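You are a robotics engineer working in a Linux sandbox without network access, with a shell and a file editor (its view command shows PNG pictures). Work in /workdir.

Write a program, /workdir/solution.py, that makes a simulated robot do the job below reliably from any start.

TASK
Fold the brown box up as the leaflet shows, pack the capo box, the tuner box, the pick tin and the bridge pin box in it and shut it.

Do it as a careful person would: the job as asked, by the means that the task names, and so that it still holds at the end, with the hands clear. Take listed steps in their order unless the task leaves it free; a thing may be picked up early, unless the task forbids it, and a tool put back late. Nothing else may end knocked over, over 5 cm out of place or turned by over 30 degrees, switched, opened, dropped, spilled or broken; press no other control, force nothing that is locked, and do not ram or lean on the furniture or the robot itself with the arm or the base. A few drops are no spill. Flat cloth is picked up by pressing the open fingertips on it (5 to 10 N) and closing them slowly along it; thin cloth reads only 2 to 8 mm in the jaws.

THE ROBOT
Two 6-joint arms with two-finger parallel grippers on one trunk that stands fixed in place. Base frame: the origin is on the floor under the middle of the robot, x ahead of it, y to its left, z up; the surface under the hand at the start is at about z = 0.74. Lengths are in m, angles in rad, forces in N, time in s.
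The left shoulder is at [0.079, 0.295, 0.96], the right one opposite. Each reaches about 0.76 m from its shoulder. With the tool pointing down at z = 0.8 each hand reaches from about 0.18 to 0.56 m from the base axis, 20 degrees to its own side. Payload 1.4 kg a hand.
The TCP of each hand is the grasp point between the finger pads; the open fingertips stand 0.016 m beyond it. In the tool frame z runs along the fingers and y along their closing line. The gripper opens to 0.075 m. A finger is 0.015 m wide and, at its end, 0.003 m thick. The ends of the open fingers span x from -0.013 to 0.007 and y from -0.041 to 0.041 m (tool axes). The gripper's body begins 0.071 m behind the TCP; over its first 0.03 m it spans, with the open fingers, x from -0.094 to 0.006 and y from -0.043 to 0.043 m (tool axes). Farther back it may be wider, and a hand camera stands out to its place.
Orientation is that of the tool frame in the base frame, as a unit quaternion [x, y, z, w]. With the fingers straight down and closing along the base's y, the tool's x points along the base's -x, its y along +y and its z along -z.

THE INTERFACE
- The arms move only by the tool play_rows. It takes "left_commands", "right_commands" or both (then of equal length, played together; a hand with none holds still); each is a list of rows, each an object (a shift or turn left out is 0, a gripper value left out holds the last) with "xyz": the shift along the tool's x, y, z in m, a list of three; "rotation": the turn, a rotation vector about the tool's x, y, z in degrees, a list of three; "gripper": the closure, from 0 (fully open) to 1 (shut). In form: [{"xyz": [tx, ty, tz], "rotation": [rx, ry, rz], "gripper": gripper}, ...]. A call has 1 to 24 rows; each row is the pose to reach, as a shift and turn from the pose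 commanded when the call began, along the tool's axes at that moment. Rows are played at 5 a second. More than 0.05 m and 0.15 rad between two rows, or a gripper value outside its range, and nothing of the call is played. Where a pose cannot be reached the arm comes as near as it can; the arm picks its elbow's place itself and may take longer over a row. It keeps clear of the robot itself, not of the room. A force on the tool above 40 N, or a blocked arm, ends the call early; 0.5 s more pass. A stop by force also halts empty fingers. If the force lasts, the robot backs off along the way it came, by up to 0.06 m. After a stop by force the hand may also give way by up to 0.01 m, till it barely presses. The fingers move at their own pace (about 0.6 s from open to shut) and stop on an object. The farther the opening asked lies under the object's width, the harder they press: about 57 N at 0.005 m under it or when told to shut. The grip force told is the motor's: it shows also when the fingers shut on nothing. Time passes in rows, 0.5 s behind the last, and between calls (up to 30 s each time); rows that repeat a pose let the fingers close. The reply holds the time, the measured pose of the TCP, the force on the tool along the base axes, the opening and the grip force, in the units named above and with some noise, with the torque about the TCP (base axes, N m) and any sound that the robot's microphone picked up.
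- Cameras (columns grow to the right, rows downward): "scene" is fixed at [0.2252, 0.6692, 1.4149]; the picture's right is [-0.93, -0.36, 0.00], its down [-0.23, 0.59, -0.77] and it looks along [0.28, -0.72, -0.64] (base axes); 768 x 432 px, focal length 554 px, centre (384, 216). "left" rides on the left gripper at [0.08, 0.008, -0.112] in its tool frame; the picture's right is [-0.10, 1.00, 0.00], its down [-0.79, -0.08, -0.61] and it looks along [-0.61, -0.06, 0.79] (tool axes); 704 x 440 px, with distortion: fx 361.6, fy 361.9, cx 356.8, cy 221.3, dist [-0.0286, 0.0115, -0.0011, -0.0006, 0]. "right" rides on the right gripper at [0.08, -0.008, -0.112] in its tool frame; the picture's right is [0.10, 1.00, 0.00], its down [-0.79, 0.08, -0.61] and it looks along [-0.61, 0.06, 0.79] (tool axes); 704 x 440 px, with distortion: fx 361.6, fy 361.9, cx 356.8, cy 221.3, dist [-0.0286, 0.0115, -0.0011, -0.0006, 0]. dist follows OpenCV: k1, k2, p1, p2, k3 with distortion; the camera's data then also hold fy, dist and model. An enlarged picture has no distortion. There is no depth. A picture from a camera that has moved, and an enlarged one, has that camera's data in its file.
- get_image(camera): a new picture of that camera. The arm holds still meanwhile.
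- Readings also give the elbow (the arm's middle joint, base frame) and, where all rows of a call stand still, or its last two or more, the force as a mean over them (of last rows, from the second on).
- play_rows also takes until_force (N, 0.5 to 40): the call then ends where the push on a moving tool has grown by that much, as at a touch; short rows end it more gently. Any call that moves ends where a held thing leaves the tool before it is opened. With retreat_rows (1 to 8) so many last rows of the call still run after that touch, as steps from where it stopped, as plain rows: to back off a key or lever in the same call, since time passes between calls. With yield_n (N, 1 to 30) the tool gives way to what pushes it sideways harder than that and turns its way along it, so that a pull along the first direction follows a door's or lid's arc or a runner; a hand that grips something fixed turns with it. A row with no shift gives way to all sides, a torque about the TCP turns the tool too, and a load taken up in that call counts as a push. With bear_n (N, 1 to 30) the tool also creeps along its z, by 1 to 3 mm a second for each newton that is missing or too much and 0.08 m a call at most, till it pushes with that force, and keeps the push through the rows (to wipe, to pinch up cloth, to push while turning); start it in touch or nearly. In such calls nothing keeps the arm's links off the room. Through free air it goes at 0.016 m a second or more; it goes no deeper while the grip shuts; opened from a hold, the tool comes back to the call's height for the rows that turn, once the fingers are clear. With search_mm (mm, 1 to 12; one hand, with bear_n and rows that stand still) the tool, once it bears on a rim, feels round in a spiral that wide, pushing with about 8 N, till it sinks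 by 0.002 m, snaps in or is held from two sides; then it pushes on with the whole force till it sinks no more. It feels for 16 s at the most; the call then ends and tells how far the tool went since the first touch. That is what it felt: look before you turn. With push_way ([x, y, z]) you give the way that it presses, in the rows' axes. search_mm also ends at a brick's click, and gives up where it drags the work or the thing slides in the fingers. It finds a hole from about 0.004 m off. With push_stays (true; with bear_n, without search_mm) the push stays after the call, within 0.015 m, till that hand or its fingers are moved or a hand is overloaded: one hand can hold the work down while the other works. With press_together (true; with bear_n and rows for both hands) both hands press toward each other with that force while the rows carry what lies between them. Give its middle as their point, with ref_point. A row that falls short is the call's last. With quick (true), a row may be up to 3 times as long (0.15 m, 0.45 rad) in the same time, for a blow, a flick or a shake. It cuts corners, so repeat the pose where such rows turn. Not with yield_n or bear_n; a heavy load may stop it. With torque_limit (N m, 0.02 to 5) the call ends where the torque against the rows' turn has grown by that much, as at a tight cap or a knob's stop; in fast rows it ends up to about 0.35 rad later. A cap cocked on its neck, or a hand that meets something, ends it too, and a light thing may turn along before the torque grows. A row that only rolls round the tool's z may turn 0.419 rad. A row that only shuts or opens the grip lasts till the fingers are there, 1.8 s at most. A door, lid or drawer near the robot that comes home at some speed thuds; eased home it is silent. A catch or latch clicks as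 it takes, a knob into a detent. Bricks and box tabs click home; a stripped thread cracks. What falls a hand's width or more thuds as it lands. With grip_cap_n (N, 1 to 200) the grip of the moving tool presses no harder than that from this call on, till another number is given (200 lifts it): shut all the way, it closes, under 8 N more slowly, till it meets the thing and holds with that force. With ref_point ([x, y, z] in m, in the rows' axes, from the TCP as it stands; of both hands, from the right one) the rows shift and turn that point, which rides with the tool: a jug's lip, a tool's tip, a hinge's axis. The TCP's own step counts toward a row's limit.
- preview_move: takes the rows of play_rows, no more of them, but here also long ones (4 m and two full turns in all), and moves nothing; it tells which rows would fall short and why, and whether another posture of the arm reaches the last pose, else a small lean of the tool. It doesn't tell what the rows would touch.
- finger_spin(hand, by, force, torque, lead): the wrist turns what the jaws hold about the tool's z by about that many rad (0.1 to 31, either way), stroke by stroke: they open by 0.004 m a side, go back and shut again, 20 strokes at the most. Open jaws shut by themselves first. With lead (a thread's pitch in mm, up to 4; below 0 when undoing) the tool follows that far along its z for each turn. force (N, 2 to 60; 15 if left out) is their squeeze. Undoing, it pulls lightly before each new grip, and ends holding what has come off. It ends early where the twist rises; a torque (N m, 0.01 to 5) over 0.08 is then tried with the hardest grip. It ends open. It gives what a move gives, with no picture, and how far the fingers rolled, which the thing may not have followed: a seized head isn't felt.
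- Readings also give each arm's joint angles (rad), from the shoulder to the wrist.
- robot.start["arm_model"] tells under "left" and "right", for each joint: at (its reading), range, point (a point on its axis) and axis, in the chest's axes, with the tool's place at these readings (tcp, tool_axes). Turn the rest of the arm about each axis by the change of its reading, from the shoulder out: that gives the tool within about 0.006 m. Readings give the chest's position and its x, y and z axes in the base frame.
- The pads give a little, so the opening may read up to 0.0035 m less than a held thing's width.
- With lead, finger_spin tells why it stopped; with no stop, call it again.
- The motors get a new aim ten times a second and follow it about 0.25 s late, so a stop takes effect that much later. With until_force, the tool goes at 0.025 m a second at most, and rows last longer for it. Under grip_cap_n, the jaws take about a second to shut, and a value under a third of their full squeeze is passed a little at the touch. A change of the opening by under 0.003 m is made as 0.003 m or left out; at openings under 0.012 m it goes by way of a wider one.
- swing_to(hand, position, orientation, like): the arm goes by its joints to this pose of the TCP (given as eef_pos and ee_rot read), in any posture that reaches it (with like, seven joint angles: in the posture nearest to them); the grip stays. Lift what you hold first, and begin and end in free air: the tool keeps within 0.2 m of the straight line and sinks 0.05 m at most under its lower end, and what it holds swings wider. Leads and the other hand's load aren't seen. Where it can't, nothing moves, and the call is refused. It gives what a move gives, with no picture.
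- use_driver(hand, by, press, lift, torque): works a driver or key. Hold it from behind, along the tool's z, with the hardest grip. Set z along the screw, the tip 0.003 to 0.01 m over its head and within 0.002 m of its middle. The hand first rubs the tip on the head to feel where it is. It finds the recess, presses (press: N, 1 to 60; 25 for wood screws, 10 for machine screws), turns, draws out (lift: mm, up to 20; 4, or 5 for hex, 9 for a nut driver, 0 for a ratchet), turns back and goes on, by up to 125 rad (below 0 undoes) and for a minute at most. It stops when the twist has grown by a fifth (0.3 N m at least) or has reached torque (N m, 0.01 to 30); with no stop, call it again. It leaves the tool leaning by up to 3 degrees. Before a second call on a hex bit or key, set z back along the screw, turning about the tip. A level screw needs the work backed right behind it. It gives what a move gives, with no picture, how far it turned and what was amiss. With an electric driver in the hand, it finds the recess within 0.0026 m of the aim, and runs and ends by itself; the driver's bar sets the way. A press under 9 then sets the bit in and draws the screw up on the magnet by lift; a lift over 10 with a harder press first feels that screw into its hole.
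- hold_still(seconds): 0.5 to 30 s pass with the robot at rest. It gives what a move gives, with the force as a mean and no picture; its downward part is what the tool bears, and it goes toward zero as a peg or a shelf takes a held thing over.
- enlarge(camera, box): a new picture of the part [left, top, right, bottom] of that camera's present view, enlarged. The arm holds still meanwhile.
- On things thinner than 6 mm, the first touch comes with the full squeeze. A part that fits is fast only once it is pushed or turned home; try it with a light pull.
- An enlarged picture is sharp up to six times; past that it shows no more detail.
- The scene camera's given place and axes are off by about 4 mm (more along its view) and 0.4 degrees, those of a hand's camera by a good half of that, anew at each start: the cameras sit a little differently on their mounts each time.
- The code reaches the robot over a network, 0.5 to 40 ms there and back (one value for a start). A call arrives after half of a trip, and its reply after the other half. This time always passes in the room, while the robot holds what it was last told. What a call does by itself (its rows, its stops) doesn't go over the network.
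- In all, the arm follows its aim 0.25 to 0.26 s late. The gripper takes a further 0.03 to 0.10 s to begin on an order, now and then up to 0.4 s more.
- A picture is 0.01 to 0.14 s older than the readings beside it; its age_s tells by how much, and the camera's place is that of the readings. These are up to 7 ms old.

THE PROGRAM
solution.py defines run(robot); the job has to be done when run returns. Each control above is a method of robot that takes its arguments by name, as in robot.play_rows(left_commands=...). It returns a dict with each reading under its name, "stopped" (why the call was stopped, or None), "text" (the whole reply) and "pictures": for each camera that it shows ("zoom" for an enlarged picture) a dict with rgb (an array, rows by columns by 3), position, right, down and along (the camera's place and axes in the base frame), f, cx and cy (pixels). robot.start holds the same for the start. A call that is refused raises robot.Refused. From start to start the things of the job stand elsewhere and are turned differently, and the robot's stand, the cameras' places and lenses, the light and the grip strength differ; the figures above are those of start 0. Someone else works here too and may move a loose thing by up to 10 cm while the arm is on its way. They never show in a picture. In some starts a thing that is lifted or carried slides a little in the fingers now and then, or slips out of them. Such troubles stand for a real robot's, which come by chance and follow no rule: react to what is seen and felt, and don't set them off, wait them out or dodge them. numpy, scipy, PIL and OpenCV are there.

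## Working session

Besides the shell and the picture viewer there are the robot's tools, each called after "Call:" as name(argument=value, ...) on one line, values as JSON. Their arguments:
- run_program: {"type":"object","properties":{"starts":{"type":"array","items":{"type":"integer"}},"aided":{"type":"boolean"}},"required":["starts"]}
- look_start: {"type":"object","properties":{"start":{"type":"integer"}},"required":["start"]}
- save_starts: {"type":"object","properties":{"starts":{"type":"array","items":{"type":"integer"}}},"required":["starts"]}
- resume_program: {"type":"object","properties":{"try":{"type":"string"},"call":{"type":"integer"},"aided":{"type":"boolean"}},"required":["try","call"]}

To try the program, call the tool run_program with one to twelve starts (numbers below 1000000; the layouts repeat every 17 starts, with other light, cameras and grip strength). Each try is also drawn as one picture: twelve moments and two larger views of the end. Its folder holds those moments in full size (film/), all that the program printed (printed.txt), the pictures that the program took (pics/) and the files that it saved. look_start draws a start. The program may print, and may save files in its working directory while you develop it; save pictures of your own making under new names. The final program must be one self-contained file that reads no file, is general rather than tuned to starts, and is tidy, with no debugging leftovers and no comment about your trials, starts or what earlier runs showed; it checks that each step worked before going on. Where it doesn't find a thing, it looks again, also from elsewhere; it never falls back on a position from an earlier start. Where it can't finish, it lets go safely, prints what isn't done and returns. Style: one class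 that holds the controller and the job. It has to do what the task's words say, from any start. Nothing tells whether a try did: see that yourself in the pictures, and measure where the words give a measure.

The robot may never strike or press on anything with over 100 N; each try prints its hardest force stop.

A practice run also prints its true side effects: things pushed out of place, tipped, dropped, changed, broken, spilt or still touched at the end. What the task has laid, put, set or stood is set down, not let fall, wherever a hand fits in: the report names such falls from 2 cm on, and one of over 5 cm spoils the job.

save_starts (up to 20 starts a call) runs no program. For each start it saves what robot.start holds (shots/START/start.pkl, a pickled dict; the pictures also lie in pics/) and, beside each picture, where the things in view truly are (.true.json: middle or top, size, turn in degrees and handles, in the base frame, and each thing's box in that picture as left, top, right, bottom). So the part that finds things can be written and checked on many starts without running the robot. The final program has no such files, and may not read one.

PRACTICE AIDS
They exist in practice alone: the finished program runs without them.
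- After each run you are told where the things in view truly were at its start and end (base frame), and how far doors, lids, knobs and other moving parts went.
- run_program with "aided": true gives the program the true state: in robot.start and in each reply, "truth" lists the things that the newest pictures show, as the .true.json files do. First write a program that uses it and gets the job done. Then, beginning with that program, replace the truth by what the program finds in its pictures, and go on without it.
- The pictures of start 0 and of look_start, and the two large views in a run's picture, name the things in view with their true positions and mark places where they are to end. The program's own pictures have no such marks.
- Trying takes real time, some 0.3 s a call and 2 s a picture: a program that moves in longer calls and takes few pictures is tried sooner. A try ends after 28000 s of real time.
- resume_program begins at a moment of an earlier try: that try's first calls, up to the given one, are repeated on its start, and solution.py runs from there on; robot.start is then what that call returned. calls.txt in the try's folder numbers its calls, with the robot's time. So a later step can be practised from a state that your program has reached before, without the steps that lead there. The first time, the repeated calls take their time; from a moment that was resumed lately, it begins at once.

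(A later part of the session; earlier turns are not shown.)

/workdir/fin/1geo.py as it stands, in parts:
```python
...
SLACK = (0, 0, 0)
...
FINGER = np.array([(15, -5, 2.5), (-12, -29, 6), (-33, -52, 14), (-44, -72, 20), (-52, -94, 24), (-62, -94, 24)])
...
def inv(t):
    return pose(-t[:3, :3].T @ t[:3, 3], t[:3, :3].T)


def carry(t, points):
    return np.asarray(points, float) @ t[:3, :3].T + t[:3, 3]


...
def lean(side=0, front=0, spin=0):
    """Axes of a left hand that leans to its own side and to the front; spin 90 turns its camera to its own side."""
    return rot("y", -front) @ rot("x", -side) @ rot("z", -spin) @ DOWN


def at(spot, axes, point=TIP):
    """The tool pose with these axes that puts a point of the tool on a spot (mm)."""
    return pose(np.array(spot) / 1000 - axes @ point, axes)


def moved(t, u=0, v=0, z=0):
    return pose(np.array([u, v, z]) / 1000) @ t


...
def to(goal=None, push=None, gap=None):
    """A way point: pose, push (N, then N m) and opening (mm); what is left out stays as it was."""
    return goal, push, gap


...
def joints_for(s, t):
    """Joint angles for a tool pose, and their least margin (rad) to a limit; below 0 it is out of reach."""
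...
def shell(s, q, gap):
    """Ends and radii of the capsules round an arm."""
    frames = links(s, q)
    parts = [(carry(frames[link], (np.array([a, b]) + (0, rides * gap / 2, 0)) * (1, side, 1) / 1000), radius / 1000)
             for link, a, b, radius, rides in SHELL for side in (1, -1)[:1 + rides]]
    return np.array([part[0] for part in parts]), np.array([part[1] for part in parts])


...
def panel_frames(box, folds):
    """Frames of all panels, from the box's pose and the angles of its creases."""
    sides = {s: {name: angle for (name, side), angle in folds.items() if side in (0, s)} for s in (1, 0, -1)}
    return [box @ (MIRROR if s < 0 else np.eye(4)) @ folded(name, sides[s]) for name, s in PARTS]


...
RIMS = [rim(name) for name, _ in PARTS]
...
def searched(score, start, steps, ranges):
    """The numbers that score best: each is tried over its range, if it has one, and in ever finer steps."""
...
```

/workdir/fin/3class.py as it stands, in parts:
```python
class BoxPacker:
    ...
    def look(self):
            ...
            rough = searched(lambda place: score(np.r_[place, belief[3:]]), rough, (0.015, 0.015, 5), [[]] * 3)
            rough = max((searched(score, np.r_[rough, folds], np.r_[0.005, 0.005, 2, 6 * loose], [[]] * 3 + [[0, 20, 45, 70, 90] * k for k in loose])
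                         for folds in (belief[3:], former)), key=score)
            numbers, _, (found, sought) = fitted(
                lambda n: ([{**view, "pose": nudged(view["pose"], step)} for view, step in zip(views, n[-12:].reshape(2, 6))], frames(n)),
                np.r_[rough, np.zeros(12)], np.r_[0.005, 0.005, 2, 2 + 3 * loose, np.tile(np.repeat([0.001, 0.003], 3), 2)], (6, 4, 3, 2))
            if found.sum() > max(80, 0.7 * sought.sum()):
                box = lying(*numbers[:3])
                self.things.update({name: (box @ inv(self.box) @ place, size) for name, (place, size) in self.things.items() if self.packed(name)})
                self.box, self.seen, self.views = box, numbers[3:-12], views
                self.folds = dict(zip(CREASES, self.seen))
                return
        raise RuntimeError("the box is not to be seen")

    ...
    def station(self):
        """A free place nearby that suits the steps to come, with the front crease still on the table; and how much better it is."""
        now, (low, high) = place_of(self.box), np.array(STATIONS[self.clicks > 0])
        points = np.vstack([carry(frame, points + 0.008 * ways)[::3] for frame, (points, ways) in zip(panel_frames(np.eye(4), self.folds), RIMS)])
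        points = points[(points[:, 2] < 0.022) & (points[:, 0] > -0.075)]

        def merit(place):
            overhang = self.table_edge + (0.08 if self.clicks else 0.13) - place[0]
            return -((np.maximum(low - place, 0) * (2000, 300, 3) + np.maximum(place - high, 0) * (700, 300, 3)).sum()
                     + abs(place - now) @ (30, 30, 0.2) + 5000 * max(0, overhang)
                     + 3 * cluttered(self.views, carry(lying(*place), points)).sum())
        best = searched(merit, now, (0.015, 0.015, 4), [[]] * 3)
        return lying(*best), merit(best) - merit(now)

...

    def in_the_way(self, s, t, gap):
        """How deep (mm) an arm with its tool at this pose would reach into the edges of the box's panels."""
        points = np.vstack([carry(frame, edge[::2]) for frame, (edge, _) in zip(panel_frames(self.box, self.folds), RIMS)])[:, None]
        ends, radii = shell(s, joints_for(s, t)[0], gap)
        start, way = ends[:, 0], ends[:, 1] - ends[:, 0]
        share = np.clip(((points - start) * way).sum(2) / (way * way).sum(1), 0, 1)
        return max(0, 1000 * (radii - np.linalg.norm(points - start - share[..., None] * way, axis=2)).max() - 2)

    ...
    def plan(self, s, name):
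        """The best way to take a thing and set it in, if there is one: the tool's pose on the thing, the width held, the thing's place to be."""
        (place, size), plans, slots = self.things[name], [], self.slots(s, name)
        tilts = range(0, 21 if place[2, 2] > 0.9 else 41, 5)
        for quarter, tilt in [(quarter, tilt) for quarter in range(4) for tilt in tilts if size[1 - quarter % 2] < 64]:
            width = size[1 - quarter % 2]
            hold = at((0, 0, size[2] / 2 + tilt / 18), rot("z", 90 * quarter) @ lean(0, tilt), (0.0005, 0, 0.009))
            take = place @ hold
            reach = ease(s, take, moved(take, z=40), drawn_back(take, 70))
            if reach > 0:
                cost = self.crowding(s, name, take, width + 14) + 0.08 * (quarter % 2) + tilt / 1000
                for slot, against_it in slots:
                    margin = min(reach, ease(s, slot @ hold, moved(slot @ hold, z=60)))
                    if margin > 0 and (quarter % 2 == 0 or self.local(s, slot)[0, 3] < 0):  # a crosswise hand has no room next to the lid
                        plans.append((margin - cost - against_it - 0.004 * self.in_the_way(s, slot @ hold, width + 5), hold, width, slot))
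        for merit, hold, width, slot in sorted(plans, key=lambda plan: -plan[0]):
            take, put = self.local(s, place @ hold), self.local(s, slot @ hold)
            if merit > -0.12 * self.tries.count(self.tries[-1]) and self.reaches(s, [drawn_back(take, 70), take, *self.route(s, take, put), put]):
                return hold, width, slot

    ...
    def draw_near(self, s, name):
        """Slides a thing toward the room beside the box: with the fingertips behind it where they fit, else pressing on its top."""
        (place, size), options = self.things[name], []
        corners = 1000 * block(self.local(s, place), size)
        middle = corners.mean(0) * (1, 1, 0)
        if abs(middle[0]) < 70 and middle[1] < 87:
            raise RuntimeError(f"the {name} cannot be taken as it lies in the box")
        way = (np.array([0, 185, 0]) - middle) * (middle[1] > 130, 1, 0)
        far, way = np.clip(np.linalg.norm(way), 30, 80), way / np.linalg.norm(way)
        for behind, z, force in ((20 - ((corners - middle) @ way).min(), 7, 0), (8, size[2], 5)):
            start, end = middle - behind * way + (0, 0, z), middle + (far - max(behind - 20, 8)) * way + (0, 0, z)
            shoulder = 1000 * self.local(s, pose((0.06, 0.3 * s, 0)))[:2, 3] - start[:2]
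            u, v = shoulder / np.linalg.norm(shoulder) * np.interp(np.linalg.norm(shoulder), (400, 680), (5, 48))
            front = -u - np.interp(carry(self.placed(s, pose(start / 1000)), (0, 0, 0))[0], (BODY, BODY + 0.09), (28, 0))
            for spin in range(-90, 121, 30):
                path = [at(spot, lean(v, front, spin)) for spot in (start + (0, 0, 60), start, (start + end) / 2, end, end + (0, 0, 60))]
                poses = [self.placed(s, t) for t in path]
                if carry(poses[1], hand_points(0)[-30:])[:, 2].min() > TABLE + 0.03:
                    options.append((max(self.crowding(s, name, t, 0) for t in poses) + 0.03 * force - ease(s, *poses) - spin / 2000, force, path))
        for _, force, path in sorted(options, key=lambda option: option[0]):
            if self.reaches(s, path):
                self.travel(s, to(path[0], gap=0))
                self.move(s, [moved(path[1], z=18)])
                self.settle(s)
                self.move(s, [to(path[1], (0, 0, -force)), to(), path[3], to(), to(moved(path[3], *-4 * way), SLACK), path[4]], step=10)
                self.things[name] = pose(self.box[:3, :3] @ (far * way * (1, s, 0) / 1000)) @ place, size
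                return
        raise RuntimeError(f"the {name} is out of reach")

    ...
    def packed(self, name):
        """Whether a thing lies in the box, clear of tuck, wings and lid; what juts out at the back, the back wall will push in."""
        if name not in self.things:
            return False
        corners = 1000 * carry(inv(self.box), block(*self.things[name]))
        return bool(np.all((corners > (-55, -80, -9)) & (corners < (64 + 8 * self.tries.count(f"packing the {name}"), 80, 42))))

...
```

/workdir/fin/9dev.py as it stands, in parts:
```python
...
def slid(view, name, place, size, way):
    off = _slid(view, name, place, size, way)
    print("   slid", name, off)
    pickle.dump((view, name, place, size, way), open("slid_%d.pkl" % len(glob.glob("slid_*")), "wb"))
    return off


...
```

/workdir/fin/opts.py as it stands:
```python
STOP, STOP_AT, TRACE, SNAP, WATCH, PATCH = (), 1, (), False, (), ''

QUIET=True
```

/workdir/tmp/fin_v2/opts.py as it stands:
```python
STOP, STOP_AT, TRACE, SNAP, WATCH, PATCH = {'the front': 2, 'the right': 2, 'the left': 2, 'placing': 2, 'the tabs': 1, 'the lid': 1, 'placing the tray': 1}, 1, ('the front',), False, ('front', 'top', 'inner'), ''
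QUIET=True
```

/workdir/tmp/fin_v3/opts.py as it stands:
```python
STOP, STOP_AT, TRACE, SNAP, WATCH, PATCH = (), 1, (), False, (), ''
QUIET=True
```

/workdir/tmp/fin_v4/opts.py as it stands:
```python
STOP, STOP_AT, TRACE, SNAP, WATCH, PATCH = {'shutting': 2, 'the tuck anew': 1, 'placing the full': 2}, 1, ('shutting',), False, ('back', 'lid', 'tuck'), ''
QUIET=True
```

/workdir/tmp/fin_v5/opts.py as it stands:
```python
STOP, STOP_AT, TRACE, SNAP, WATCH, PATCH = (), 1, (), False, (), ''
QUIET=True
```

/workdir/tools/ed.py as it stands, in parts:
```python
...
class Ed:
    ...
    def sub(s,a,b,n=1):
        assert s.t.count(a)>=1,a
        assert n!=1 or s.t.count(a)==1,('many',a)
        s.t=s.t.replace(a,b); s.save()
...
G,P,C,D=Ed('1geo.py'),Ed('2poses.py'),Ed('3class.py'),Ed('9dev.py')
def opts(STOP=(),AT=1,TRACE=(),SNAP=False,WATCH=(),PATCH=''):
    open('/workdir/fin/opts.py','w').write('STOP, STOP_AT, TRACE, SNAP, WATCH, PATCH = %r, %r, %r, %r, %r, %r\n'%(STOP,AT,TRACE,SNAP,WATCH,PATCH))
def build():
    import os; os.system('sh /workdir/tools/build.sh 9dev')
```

View /workdir/tmp/m.png

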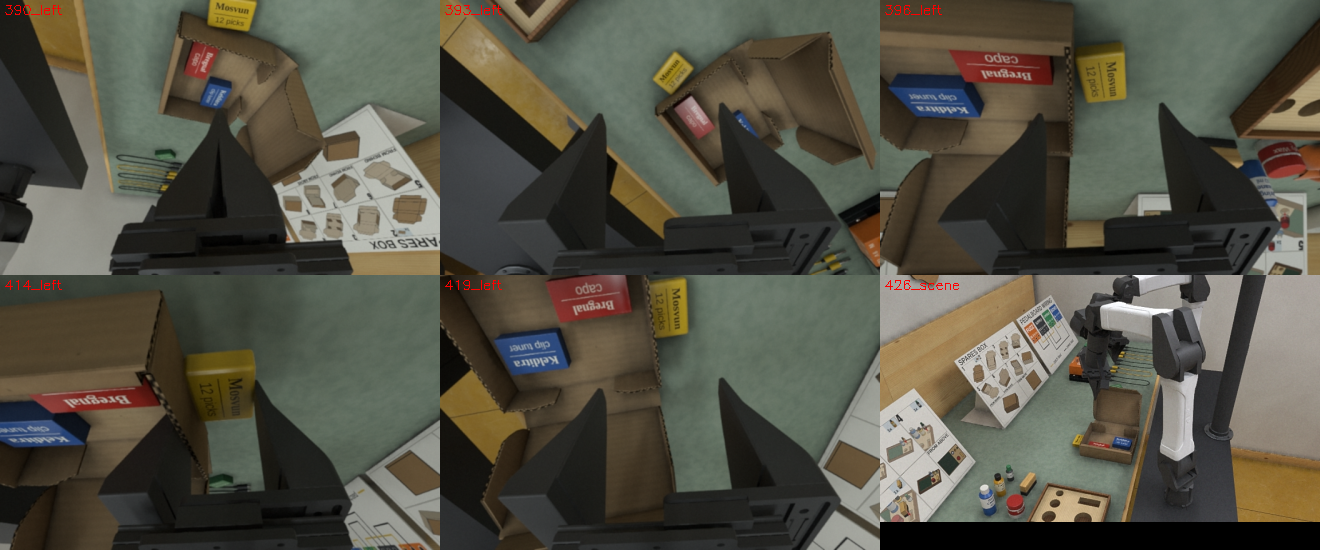

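```bash
cd /workdir && cp -r fin tmp/fin_v6 && cat > tmp/e.py <<'E'
import sys; sys.path.insert(0,'/workdir/tools')
from ed import *
C.sub('''    def in_the_way(self, s, t, gap):
        """How deep (mm) an arm with its tool at this pose would reach into the edges of the box's panels."""
        points = np.vstack([carry(frame, edge[::2]) for frame, (edge, _) in zip(panel_frames(self.box, self.folds), RIMS)])[:, None]
        ends, radii = shell(s, joints_for(s, t)[0], gap)
''','''    def edges(self):
        return np.vstack([carry(frame, edge[::2]) for frame, (edge, _) in zip(panel_frames(self.box, self.folds), RIMS)])

    def card_between(self, t, gap):
        """Whether jaws at this pose would close on an edge of the box."""
        x, y, z = 1000 * carry(inv(t), self.edges()).T
        return np.any((abs(y) < gap / 2 + 4) & (z < 15) & (x < 9) & (x > np.interp(-z, -FINGER[:, 0], FINGER[:, 1]) - 3))

    def in_the_way(self, s, t, gap):
        """How deep (mm) an arm with its tool at this pose would reach into the edges of the box's panels."""
        points, (ends, radii) = self.edges()[:, None], shell(s, joints_for(s, t)[0], gap)
''')
C.sub("            if reach > 0:\n","            if reach > 0 and not self.card_between(take, width + 14):\n")
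C.sub('''                path = [at(spot, lean(v, front, spin)) for spot in (start + (0, 0, 60), start, (start + end) / 2, end, end + (0, 0, 60))]''',
'''                path = [at(spot, lean(v, front, spin)) for spot in (start + (0, 0, 60), *np.linspace(start, end, 7), end + (0, 0, 60))]''')
C.sub('''to(), path[3], to(), to(moved(path[3], *-4 * way), SLACK), path[4]]''','''to(), path[-2], to(), to(moved(path[-2], *-4 * way), SLACK), path[-1]]''')
C.sub('''                self.things.update({name: (box @ inv(self.box) @ place, size) for name, (place, size) in self.things.items() if self.packed(name)})
''','''                if max(abs(numbers - belief)[:3] / (0.015, 0.015, 8)) > 1:  # the box was shoved, so things may have missed it
                    self.things = {}
                self.things.update({name: (box @ inv(self.box) @ place, size) for name, (place, size) in self.things.items() if self.packed(name)})
''')
C.sub("best = searched(merit, now, (0.015, 0.015, 4), [[]] * 3)","best = searched(merit, now, (0.015, 0.015, 4), np.clip(now, low, high)[:, None])")
opts(STOP=["shutting"])
open('/workdir/fin/opts.py','a').write("\nQUIET=False\n")
build()
E
python3 tmp/e.py; grep -n "ranges" fin/1geo.py; P=runs/143_start80/pics; python3 tools/mont.py tmp/m.png 3 440 $P/421_left.png $P/422_right.png $P/450_left.png $P/451_right.png $P/454_left.png $P/455_right.png
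```

```text
451:def searched(score, start, steps, ranges):
456:            for values in (ranges[k] * (fineness == 1), best[k] + fineness * step * np.array([-2, -1, 1, 2] if step else [])):
```

View /workdir/tmp/m.png

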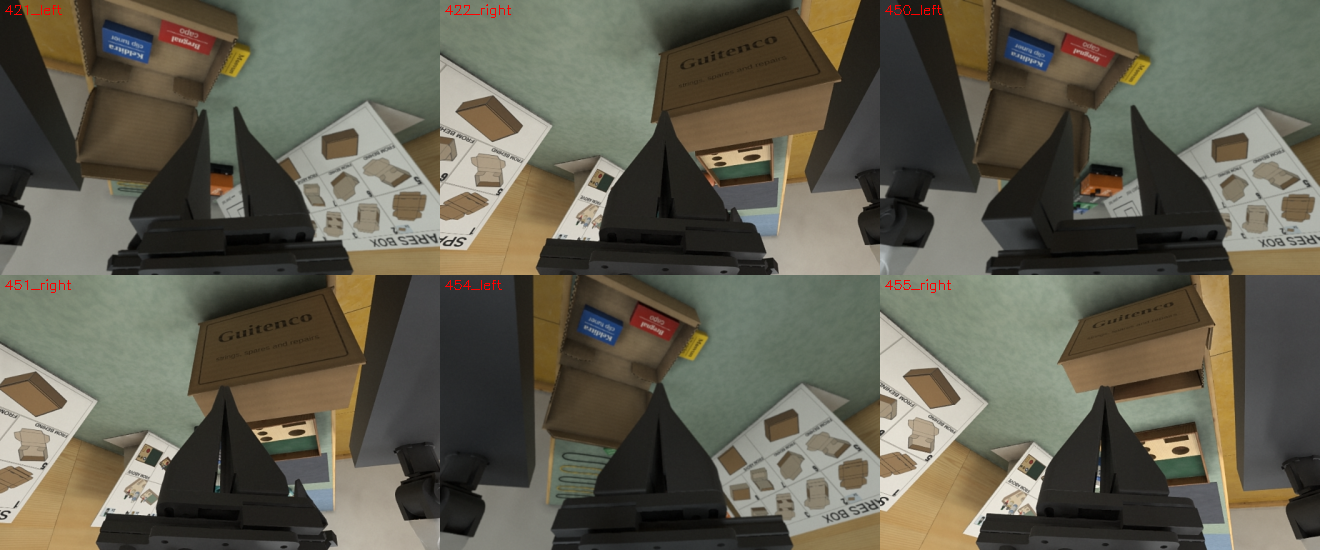

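```bash
cd /workdir && cat > tmp/e.py <<'E'
import sys; sys.path.insert(0,'/workdir/tools')
from ed import *
C.sub("np.clip(now, low, high)[:, None])","([], [], [0]))")
build()
E
python3 tmp/e.py
```

```text
(no output)
```

Call:
resume_program(try="143_start80", call=343, aided=true)

```text
start 80: the program crashed; ended at 596 s after 3 calls; force stops 0; side effects: none; picture: runs/144_start80/film.png
truly, at the start (base frame, m): brown box middle [0.356, -0.105, 0.741], turned -104.0 degrees; capo box middle [0.281, 0.127, 0.749], turned 48.0 degrees; brown box inside top [0.357, -0.106, 0.743], turned -104.0 degrees; tuner box middle [0.546, -0.325, 0.749], turned -154.0 degrees; pick tin middle [0.37, 0.141, 0.748], turned 20.0 degrees; bridge pin box middle [0.361, -0.372, 0.748], turned -145.0 degrees; brown box left front ear middle [0.292, 0.024, 0.741], turned to -0.0 degrees (shut 90.0, open 0.0); brown box right side middle [0.328, -0.211, 0.741], turned to 0.0 degrees (shut 90.0, open 0.0); brown box right front ear middle [0.237, -0.187, 0.741], turned to -0.0 degrees (shut 90.0, open 0.0); brown box right back ear middle [0.417, -0.234, 0.741], turned to 0.0 degrees (shut 90.0, open 0.0); brown box left side middle [0.383, 0.0, 0.741], turned to 0.0 degrees (shut 90.0, open 0.0); brown box wall top middle [0.242, -0.076, 0.741], turned to -0.0 degrees (shut 90.0, open 0.0); brown box inner wall middle [0.217, -0.07, 0.741], turned to 0.0 degrees (shut 90.0, open 0.0); brown box front wall middle [0.267, -0.082, 0.741], turned to -0.0 degrees (shut 90.0, open 0.0); brown box back wall middle [0.445, -0.128, 0.741], turned to -0.0 degrees (shut 90.0, open 0.0); brown box right lid wing middle [0.506, -0.246, 0.741], turned to 0.0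 degrees (shut 90.0, open 0.0)
truly, at the end (base frame, m): brown box middle [0.384, -0.018, 0.741], turned -90.0 degrees; capo box middle [0.356, 0.016, 0.752], turned -90.0 degrees; brown box inside top [0.385, -0.018, 0.743], turned -90.0 degrees; tuner box middle [0.404, -0.056, 0.752], turned -89.0 degrees; pick tin middle [0.372, 0.096, 0.748], turned 12.0 degrees; bridge pin box middle [0.361, -0.372, 0.748], turned -145.0 degrees; brown box right lid wing middle [0.483, -0.1, 0.837], turned to 92.5 degrees (shut 90.0, open 0.0); brown box left lid wing middle [0.484, 0.064, 0.837], turned to 89.0 degrees (shut 90.0, open 0.0); brown box right side middle [0.383, -0.105, 0.764], turned to 89.7 degrees (shut 90.0, open 0.0); brown box left side middle [0.384, 0.068, 0.764], turned to 90.5 degrees (shut 90.0, open 0.0); brown box right front ear middle [0.317, -0.076, 0.764], turned to 89.6 degrees (shut 90.0, open 0.0); brown box left front ear middle [0.318, 0.04, 0.764], turned to 89.6 degrees (shut 90.0, open 0.0); brown box lid flap middle [0.498, -0.019, 0.908], turned to 50.5 degrees (shut 90.0, open 0.0); brown box wall top middle [0.318, -0.018, 0.787], turned to 84.9 degrees (shut 90.0, open 0.0); brown box right back ear middle [0.451, -0.08, 0.764], turned to 85.4 degrees (shut 90.0, open 0.0); brown box left back ear middle [0.451, 0.042, 0.764], turned to 87.6 degrees (shut 90.0, open 0.0)
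truly, parts that move: brown box left front ear turns from 90 (shut) to 0 (open) degrees: -0 at the start, -78.5 to 160.5 on the way, 89.6 at the end; brown box right side turns from 90 (shut) to 0 (open) degrees: 0 at the start, 0 to 160.7 on the way, 89.7 at the end; brown box right front ear turns from 90 (shut) to 0 (open) degrees: -0 at the start, -78.1 to 159.2 on the way, 89.6 at the end; brown box right back ear turns from 90 (shut) to 0 (open) degrees: 0 at the start, -78.1 to 166.8 on the way, 85.4 at the end; brown box left side turns from 90 (shut) to 0 (open) degrees: 0 at the start, 0 to 160.8 on the way, 90.5 at the end; brown box wall top turns from 90 (shut) to 0 (open) degrees: -0 at the start, -0.5 to 86 on the way, 84.9 at the end; brown box inner wall turns from 90 (shut) to 0 (open) degrees: 0 at the start, -0.5 to 134.1 on the way, 94.1 at the end; brown box front wall turns from 90 (shut) to 0 (open) degrees: -0 at the start, -6.1 to 90.7 on the way, 89.4 at the end
state 143_start80/state_343_593.40.pkl
Traceback (most recent call last):
  File "solution.py", line 1766, in run
    packer.run()
    ~~~~~~~~~~^^
  File "solution.py", line 1732, in run
    self.work()
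    ~~~~~~~~~^^
  File "solution.py", line 1559, in work
    self.insist("looking at the box", self.look)
    ~~~~~~~~~~~^^^^^^^^^^^^^^^^^^^^^^^^^^^^^^^^^
  File "solution.py", line 1554, in insist
    if not any(self.attempt(name, step) for _ in range(3)):
           ~~~^^^^^^^^^^^^^^^^^^^^^^^^^^^^^^^^^^^^^^^^^^^^
  File "solution.py", line 1554, in <genexpr>
    if not any(self.attempt(name, step) for _ in range(3)):
               ~~~~~~~~~~~~^^^^^^^^^^^^
  File "solution.py", line 1718, in attempt
    if name.startswith("looking"): return super().attempt(name, step)
                                          ~~~~~~~~~~~~~~~^^^^^^^^^^^^
  File "solution.py", line 1545, in attempt
    step(*arguments)
    ~~~~^^^^^^^^^^^^
  File "solution.py", line 1682, in look
    super().look()
    ~~~~~~~~~~~~^^
  File "solution.py", line 954, in look
    if max(abs(numbers - belief)[:3] / (0.015, 0.015, 8)) > 1:  # the box was shoved, so things may have missed it
               ~~~~~~~~^~~~~~~~
ValueError: operands could not be broadcast together with shapes (29,) (17,)
```

```bash
cd /workdir && cat > tmp/e.py <<'E'
import sys; sys.path.insert(0,'/workdir/tools')
from ed import *
C.sub("max(abs(numbers - belief)[:3] / (0.015, 0.015, 8))","max(abs(numbers[:3] - belief[:3]) / (0.015, 0.015, 8))")
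build()
E
python3 tmp/e.py
```

```text
(no output)
```

Call:
resume_program(try="143_start80", call=343, aided=true)

```text
start 80: the program ran to its end; ended at 687 s after 66 calls; force stops 0; side effects: none; picture: runs/145_start80/film.png
truly, at the start (base frame, m): brown box middle [0.356, -0.105, 0.741], turned -104.0 degrees; capo box middle [0.281, 0.127, 0.749], turned 48.0 degrees; brown box inside top [0.357, -0.106, 0.743], turned -104.0 degrees; tuner box middle [0.546, -0.325, 0.749], turned -154.0 degrees; pick tin middle [0.37, 0.141, 0.748], turned 20.0 degrees; bridge pin box middle [0.361, -0.372, 0.748], turned -145.0 degrees; brown box left front ear middle [0.292, 0.024, 0.741], turned to -0.0 degrees (shut 90.0, open 0.0); brown box right side middle [0.328, -0.211, 0.741], turned to 0.0 degrees (shut 90.0, open 0.0); brown box right front ear middle [0.237, -0.187, 0.741], turned to -0.0 degrees (shut 90.0, open 0.0); brown box right back ear middle [0.417, -0.234, 0.741], turned to 0.0 degrees (shut 90.0, open 0.0); brown box left side middle [0.383, 0.0, 0.741], turned to 0.0 degrees (shut 90.0, open 0.0); brown box wall top middle [0.242, -0.076, 0.741], turned to -0.0 degrees (shut 90.0, open 0.0); brown box inner wall middle [0.217, -0.07, 0.741], turned to 0.0 degrees (shut 90.0, open 0.0); brown box front wall middle [0.267, -0.082, 0.741], turned to -0.0 degrees (shut 90.0, open 0.0); brown box back wall middle [0.445, -0.128, 0.741], turned to -0.0 degrees (shut 90.0, open 0.0); brown box right lid wing middle [0.506, -0.246, 0.741], turned to 0.0 degrees (shut 90.0, open 0.0)
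truly, at the end (base frame, m): brown box middle [0.383, -0.018, 0.741], turned -90.0 degrees; capo box middle [0.356, 0.016, 0.752], turned -90.0 degrees; brown box inside top [0.385, -0.018, 0.743], turned -90.0 degrees; tuner box middle [0.407, -0.056, 0.752], turned -88.0 degrees; pick tin middle [0.404, 0.025, 0.751], turned -90.0 degrees; bridge pin box middle [0.356, -0.064, 0.751], turned -91.0 degrees; brown box left lid wing middle [0.484, 0.064, 0.837], turned to 89.0 degrees (shut 90.0, open 0.0); brown box right lid wing middle [0.483, -0.1, 0.837], turned to 92.5 degrees (shut 90.0, open 0.0); brown box right side middle [0.383, -0.105, 0.764], turned to 89.7 degrees (shut 90.0, open 0.0); brown box left side middle [0.384, 0.068, 0.764], turned to 90.5 degrees (shut 90.0, open 0.0); brown box right front ear middle [0.317, -0.076, 0.764], turned to 89.6 degrees (shut 90.0, open 0.0); brown box left front ear middle [0.318, 0.04, 0.764], turned to 89.6 degrees (shut 90.0, open 0.0); brown box lid flap middle [0.499, -0.019, 0.908], turned to 50.5 degrees (shut 90.0, open 0.0); brown box wall top middle [0.317, -0.018, 0.787], turned to 84.9 degrees (shut 90.0, open 0.0); brown box left back ear middle [0.451, 0.042, 0.764], turned to 87.6 degrees (shut 90.0, open 0.0); brown box right back ear middle [0.451, -0.08, 0.764], turned to 85.4 degrees (shut 90.0, open 0.0)
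truly, parts that move: brown box left front ear turns from 90 (shut) to 0 (open) degrees: -0 at the start, -0 to 89.6 on the way, 89.6 at the end; brown box right side turns from 90 (shut) to 0 (open) degrees: 0 at the start, 0 to 89.7 on the way, 89.7 at the end; brown box right front ear turns from 90 (shut) to 0 (open) degrees: -0 at the start, -0 to 89.6 on the way, 89.6 at the end; brown box right back ear turns from 90 (shut) to 0 (open) degrees: 0 at the start, 0 to 85.4 on the way, 85.4 at the end; brown box left side turns from 90 (shut) to 0 (open) degrees: 0 at the start, 0 to 90.5 on the way, 90.5 at the end; brown box wall top turns from 90 (shut) to 0 (open) degrees: -0 at the start, -0 to 84.9 on the way, 84.9 at the end; brown box inner wall turns from 90 (shut) to 0 (open) degrees: 0 at the start, 0 to 94.1 on the way, 94.1 at the end; brown box front wall turns from 90 (shut) to 0 (open) degrees: -0 at the start, -0 to 89.4 on the way, 89.4 at the end
state 144_start80/state_343_593.50.pkl
  look[343] t=596 box 379 -10 1 off -5 8 1 top=67(85) back=38 lid=44
== packing the pick tin 
   found left [364. 102.  13.] (55, 40, 16) true [372.  96. 748.  12.   0.]
   previews 0
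  look[355] t=618 box 379 -10 1 off -5 8 1 top=66(85) back=38 lid=44
== packing the pick tin 
   found left [363. 144.   7.] (55, 40, 16) true [374. 136. 748.   7.   0.]
   previews 1
   plan width 40 tool z [ 0.26  0.   -0.97] slot [ 23.  40. -90.] z 3
   slid pick tin 0
   inspect capo box [-27.  32.  90.] True true [-28.  34.  12.  90.   0.]
   inspect tuner box [ 22. -41.  90.] True true [ 20. -38.  12.  91.   0.]
   inspect pick tin [22. 40. 89.] True true [20. 43. 11. 90.  0.]
  look[382] t=656 box 379 -10 1 off -5 8 1 top=64(85) back=37 lid=44
== packing the bridge pin box 
   found right [ 361. -364.   36.] (50, 36, 16) true [ 361. -372.  748. -145.    0.]
   previews 1
   plan width 36 tool z [ 0.  0. -1.] slot [-26. -43.  90.] z 3
   slid bridge pin box -2
   inspect capo box [-28.  37.  90.] True true [-27.  34.  12.  90.   0.]
   inspect tuner box [ 24. -35.  92.] True true [ 24. -38.  12.  92.   0.]
   inspect pick tin [20. 46. 91.] True true [21. 43. 11. 90.  0.]
   inspect bridge pin box [-27. -44.  90.] True true [-27. -46.  11.  89.   0.]
  look[406] t=687 box 378 -11 0 off -5 7 0 top=62(85) back=37 lid=44
stop before shutting the lid
end c409 t=687 box 383 -18 z741 yaw 0 tilt 0 Lwing=89 Rwing=92 Rside=90 Lside=90 Rfear=90 Lfear=90 tuck=50 top=85 Lbear=88 Rbear=85
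TRIES {'packing the pick tin': 2} troubles ()
```

```bash
cd /workdir && cat > tmp/e.py <<'E'
import sys; sys.path.insert(0,'/workdir/tools')
from ed import *
D.sub('''    pickle.dump((view, name, place, size, way), open("slid_%d.pkl" % len(glob.glob("slid_*")), "wb"))
''','''    if abs(off) > 6: pickle.dump((view, name, place, size, way), open("slid_%d.pkl" % len(glob.glob("slid_*")), "wb"))
''')
opts()
open('/workdir/fin/opts.py','a').write("\nQUIET=True\n")
build()
E
python3 tmp/e.py; rm -f runs/143_*/slid_*.pkl; df -h /workdir | tail -1
```

```text
/dev/vda        252G  5.3G   76G   7% /
```

Call:
run_program(starts=[85,86,87,88,90,91,92,93,94,95,96,97], aided=true)

```text
start 85: the program ran to its end; ended at 756 s after 479 calls; force stops 0; side effects: none; picture: runs/146_start85/film.png
truly, at the start (base frame, m): brown box middle [0.412, 0.05, 0.741], turned -84.0 degrees; capo box middle [0.492, 0.26, 0.749], turned -39.0 degrees; brown box inside top [0.414, 0.05, 0.743], turned -84.0 degrees; tuner box middle [0.325, -0.184, 0.749], turned -121.0 degrees; pick tin middle [0.646, 0.278, 0.748], turned -124.0 degrees; bridge pin box middle [0.654, -0.116, 0.748], turned 15.0 degrees; brown box right front ear middle [0.331, -0.069, 0.741], turned to -0.0 degrees (shut 90.0, open 0.0); brown box inner wall middle [0.27, 0.034, 0.741], turned to 0.0 degrees (shut 90.0, open 0.0); brown box wall top middle [0.295, 0.037, 0.741], turned to -0.0 degrees (shut 90.0, open 0.0); brown box front wall middle [0.321, 0.04, 0.741], turned to -0.0 degrees (shut 90.0, open 0.0); care case middle [0.387, 0.567, 0.756], turned -90.0 degrees; brown box right side middle [0.424, -0.058, 0.741], turned to 0.0 degrees (shut 90.0, open 0.0); brown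 box left front ear middle [0.306, 0.148, 0.741], turned to -0.0 degrees (shut 90.0, open 0.0); power lead middle [0.352, -0.312, 0.743]; brown box right back ear middle [0.515, -0.048, 0.741], turned to 0.0 degrees (shut 90.0, open 0.0); brown box left side middle [0.4, 0.159, 0.741], turned to 0.0 degrees (shut 90.0, open 0.0)
truly, at the end (base frame, m): brown box middle [0.389, 0.031, 0.741], turned -88.0 degrees; bridge pin box middle [0.363, -0.011, 0.751], turned 91.0 degrees; brown box left lid wing middle [0.391, 0.112, 0.771], turned to 92.2 degrees (shut 90.0, open 0.0); brown box left side middle [0.387, 0.118, 0.764], turned to 89.0 degrees (shut 90.0, open 0.0); brown box right lid wing middle [0.396, -0.051, 0.771], turned to 90.3 degrees (shut 90.0, open 0.0); brown box right side middle [0.392, -0.056, 0.764], turned to 89.0 degrees (shut 90.0, open 0.0); brown box left front ear middle [0.322, 0.088, 0.765], turned to 89.6 degrees (shut 90.0, open 0.0); brown box right front ear middle [0.325, -0.029, 0.765], turned to 89.6 degrees (shut 90.0, open 0.0); brown box wall top middle [0.323, 0.029, 0.787], turned to 82.8 degrees (shut 90.0, open 0.0); brown box lid middle [0.397, 0.031, 0.788], turned to 91.7 degrees (shut 90.0, open 0.0); brown box lid flap middle [0.332, 0.029, 0.771], turned to 87.6 degrees (shut 90.0, open 0.0); brown box inner wall middle [0.327, 0.029, 0.765], turned to 96.2 degrees (shut 90.0, open 0.0); brown box front wall middle [0.32, 0.029, 0.764], turned to 89.4 degrees (shut 90.0, open 0.0); brown box back wall middle [0.46, 0.033, 0.764], turned to 87.1 degrees (shut 90.0, open 0.0); power lead middle [0.352, -0.312, 0.743]; power plug middle [0.46, -0.291, 0.746], turned -90.0 degrees
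truly, parts that move: brown box right front ear turns from 90 (shut) to 0 (open) degrees: -0 at the start, -78 to 163.2 on the way, 89.6 at the end; brown box inner wall turns from 90 (shut) to 0 (open) degrees: 0 at the start, -1.6 to 127.7 on the way, 96.2 at the end; brown box wall top turns from 90 (shut) to 0 (open) degrees: -0 at the start, -1.1 to 84.1 on the way, 82.8 at the end; brown box front wall turns from 90 (shut) to 0 (open) degrees: -0 at the start, -5 to 90.7 on the way, 89.4 at the end; brown box right side turns from 90 (shut) to 0 (open) degrees: 0 at the start, 0 to 160.7 on the way, 89 at the end; brown box left front ear turns from 90 (shut) to 0 (open) degrees: -0 at the start, -76.6 to 160.1 on the way, 89.6 at the end; brown box right back ear turns from 90 (shut) to 0 (open) degrees: 0 at the start, -78 to 169.1 on the way, 89.3 at the end; brown box left side turns from 90 (shut) to 0 (open) degrees: 0 at the start, 0 to 160.3 on the way, 89 at the end
The box is folded, packed and shut.
end c479 t=756 box 389 31 z741 yaw 2 tilt 0 Lwing=92 Lside=89 Rwing=90 Rside=89 Lfear=90 Rfear=90 top=83 lid=92 Lbear=89 Rbear=89 back=87
TRIES {'packing the pick tin': 2, 'packing the bridge pin box': 3} troubles ()

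start 86: the program ran to its end; ended at 784 s after 485 calls; force stops 0; side effects: none; picture: runs/146_start86/film.png
truly, at the start (base frame, m): brown box middle [0.463, 0.014, 0.741], turned -99.0 degrees; capo box middle [0.412, 0.232, 0.749], turned -27.0 degrees; brown box inside top [0.465, 0.014, 0.743], turned -99.0 degrees; tuner box middle [0.37, -0.255, 0.749], turned 92.0 degrees; pick tin middle [0.611, 0.182, 0.748], turned -154.0 degrees; bridge pin box middle [0.57, -0.189, 0.748], turned -2.0 degrees; brown box left front ear middle [0.386, 0.136, 0.741], turned to -0.0 degrees (shut 90.0, open 0.0); brown box inner wall middle [0.321, 0.035, 0.741], turned to 0.0 degrees (shut 90.0, open 0.0); brown box wall top middle [0.347, 0.031, 0.741], turned to -0.0 degrees (shut 90.0, open 0.0); brown box right front ear middle [0.353, -0.08, 0.741], turned to -0.0 degrees (shut 90.0, open 0.0); brown box front wall middle [0.372, 0.028, 0.741], turned to -0.0 degrees (shut 90.0, open 0.0); brown box left side middle [0.479, 0.122, 0.741], turned to 0.0 degrees (shut 90.0, open 0.0); brown box right side middle [0.447, -0.094, 0.741], turned to 0.0 degrees (shut 90.0, open 0.0); brown box left back ear middle [0.569, 0.108, 0.741], turned to 0.0 degrees (shut 90.0, open 0.0); brown box back wall middle [0.554, 0.0, 0.741], turned to -0.0 degrees (shut 90.0, open 0.0); brown box right back ear middle [0.537, -0.108, 0.741], turned to 0.0 degrees (shut 90.0, open 0.0)
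truly, at the end (base frame, m): brown box middle [0.385, 0.019, 0.741], turned -89.0 degrees; brown box left lid wing middle [0.387, 0.102, 0.77], turned to 88.7 degrees (shut 90.0, open 0.0); brown box left side middle [0.383, 0.106, 0.764], turned to 89.2 degrees (shut 90.0, open 0.0); brown box right lid wing middle [0.391, -0.063, 0.77], turned to 87.8 degrees (shut 90.0, open 0.0); brown box right side middle [0.387, -0.067, 0.764], turned to 89.1 degrees (shut 90.0, open 0.0); brown box left front ear middle [0.318, 0.076, 0.764], turned to 89.6 degrees (shut 90.0, open 0.0); brown box right front ear middle [0.321, -0.041, 0.764], turned to 89.6 degrees (shut 90.0, open 0.0); brown box wall top middle [0.319, 0.018, 0.787], turned to 84.4 degrees (shut 90.0, open 0.0); brown box lid middle [0.392, 0.02, 0.786], turned to 92.9 degrees (shut 90.0, open 0.0); brown box lid flap middle [0.327, 0.018, 0.768], turned to 86.6 degrees (shut 90.0, open 0.0); brown box inner wall middle [0.323, 0.018, 0.765], turned to 94.7 degrees (shut 90.0, open 0.0); brown box front wall middle [0.316, 0.018, 0.764], turned to 89.4 degrees (shut 90.0, open 0.0); brown box back wall middle [0.455, 0.021, 0.764], turned to 87.2 degrees (shut 90.0, open 0.0); power lead middle [0.353, -0.362, 0.743]; power plug middle [0.46, -0.341, 0.746], turned -90.0 degrees; fret brush middle [0.542, 0.367, 0.76], turned -6.0 degrees
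truly, parts that move: brown box left front ear turns from 90 (shut) to 0 (open) degrees: -0 at the start, -78.3 to 162.7 on the way, 89.6 at the end; brown box inner wall turns from 90 (shut) to 0 (open) degrees: 0 at the start, -1.6 to 132.8 on the way, 94.7 at the end; brown box wall top turns from 90 (shut) to 0 (open) degrees: -0 at the start, -1.3 to 86.3 on the way, 84.4 at the end; brown box right front ear turns from 90 (shut) to 0 (open) degrees: -0 at the start, -77.1 to 161.1 on the way, 89.6 at the end; brown box front wall turns from 90 (shut) to 0 (open) degrees: -0 at the start, -5.5 to 90.7 on the way, 89.4 at the end; brown box left side turns from 90 (shut) to 0 (open) degrees: 0 at the start, 0 to 160.8 on the way, 89.2 at the end; brown box right side turns from 90 (shut) to 0 (open) degrees: 0 at the start, 0 to 160.4 on the way, 89.1 at the end; brown box left back ear turns from 90 (shut) to 0 (open) degrees: 0 at the start, -78.3 to 168.1 on the way, 89.3 at the end
Trouble with packing the tuner box: the tuner box is not in the right hand
The box is folded, packed and shut.
end c485 t=783 box 385 19 z741 yaw 1 tilt 0 Lwing=89 Lside=89 Rwing=88 Rside=89 Lfear=90 Rfear=90 top=84 lid=93 Lbear=89 Rbear=89 back=88
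TRIES {'the left side': 2, 'packing the tuner box': 2, 'packing the pick tin': 2} troubles ('packing the tuner box',)

start 87: the program ran to its end; ended at 712 s after 453 calls; force stops 0; side effects: none; picture: runs/146_start87/film.png
truly, at the start (base frame, m): brown box middle [0.346, 0.003, 0.741], turned -83.0 degrees; capo box middle [0.338, 0.235, 0.749], turned -43.0 degrees; brown box inside top [0.348, 0.003, 0.743], turned -83.0 degrees; tuner box middle [0.463, -0.219, 0.749], turned -173.0 degrees; pick tin middle [0.497, 0.214, 0.748], turned -40.0 degrees; bridge pin box middle [0.541, -0.212, 0.748], turned -83.0 degrees; brown box right side middle [0.359, -0.106, 0.741], turned to 0.0 degrees (shut 90.0, open 0.0); brown box right front ear middle [0.265, -0.117, 0.741], turned to -0.0 degrees (shut 90.0, open 0.0); brown box right back ear middle [0.449, -0.095, 0.741], turned to 0.0 degrees (shut 90.0, open 0.0); brown box left side middle [0.333, 0.111, 0.741], turned to 0.0 degrees (shut 90.0, open 0.0); brown box left front ear middle [0.24, 0.1, 0.741], turned to -0.0 degrees (shut 90.0, open 0.0); brown box front wall middle [0.255, -0.008, 0.741], turned to -0.0 degrees (shut 90.0, open 0.0); brown box back wall middle [0.437, 0.013, 0.741], turned to -0.0 degrees (shut 90.0, open 0.0); brown box left back ear middle [0.424, 0.122, 0.741], turned to 0.0 degrees (shut 90.0, open 0.0); brown box wall top middle [0.229, -0.011, 0.741], turned to -0.0 degrees (shut 90.0, open 0.0); brown box right lid wing middle [0.537, -0.074, 0.741], turned to 0.0 degrees (shut 90.0, open 0.0)
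truly, at the end (base frame, m): brown box middle [0.39, -0.018, 0.741], turned -92.0 degrees; brown box right lid wing middle [0.392, -0.101, 0.769], turned to 88.6 degrees (shut 90.0, open 0.0); brown box left lid wing middle [0.397, 0.064, 0.769], turned to 90.4 degrees (shut 90.0, open 0.0); brown box right side middle [0.387, -0.105, 0.764], turned to 89.2 degrees (shut 90.0, open 0.0); brown box left side middle [0.392, 0.069, 0.764], turned to 89.4 degrees (shut 90.0, open 0.0); brown box right front ear middle [0.322, -0.074, 0.764], turned to 89.6 degrees (shut 90.0, open 0.0); brown box left front ear middle [0.326, 0.042, 0.764], turned to 89.6 degrees (shut 90.0, open 0.0); brown box wall top middle [0.324, -0.016, 0.787], turned to 84.4 degrees (shut 90.0, open 0.0); brown box lid middle [0.397, -0.018, 0.786], turned to 93.0 degrees (shut 90.0, open 0.0); brown box lid flap middle [0.332, -0.016, 0.768], turned to 86.5 degrees (shut 90.0, open 0.0); brown box inner wall middle [0.328, -0.016, 0.765], turned to 94.6 degrees (shut 90.0, open 0.0); brown box front wall middle [0.321, -0.016, 0.764], turned to 89.4 degrees (shut 90.0, open 0.0); brown box back wall middle [0.46, -0.02, 0.764], turned to 87.2 degrees (shut 90.0, open 0.0); fret brush middle [0.442, 0.317, 0.76], turned -6.0 degrees; graphite bottle middle [0.512, 0.297, 0.769], turned -90.0 degrees; power plug middle [0.36, -0.391, 0.746], turned -90.0 degrees
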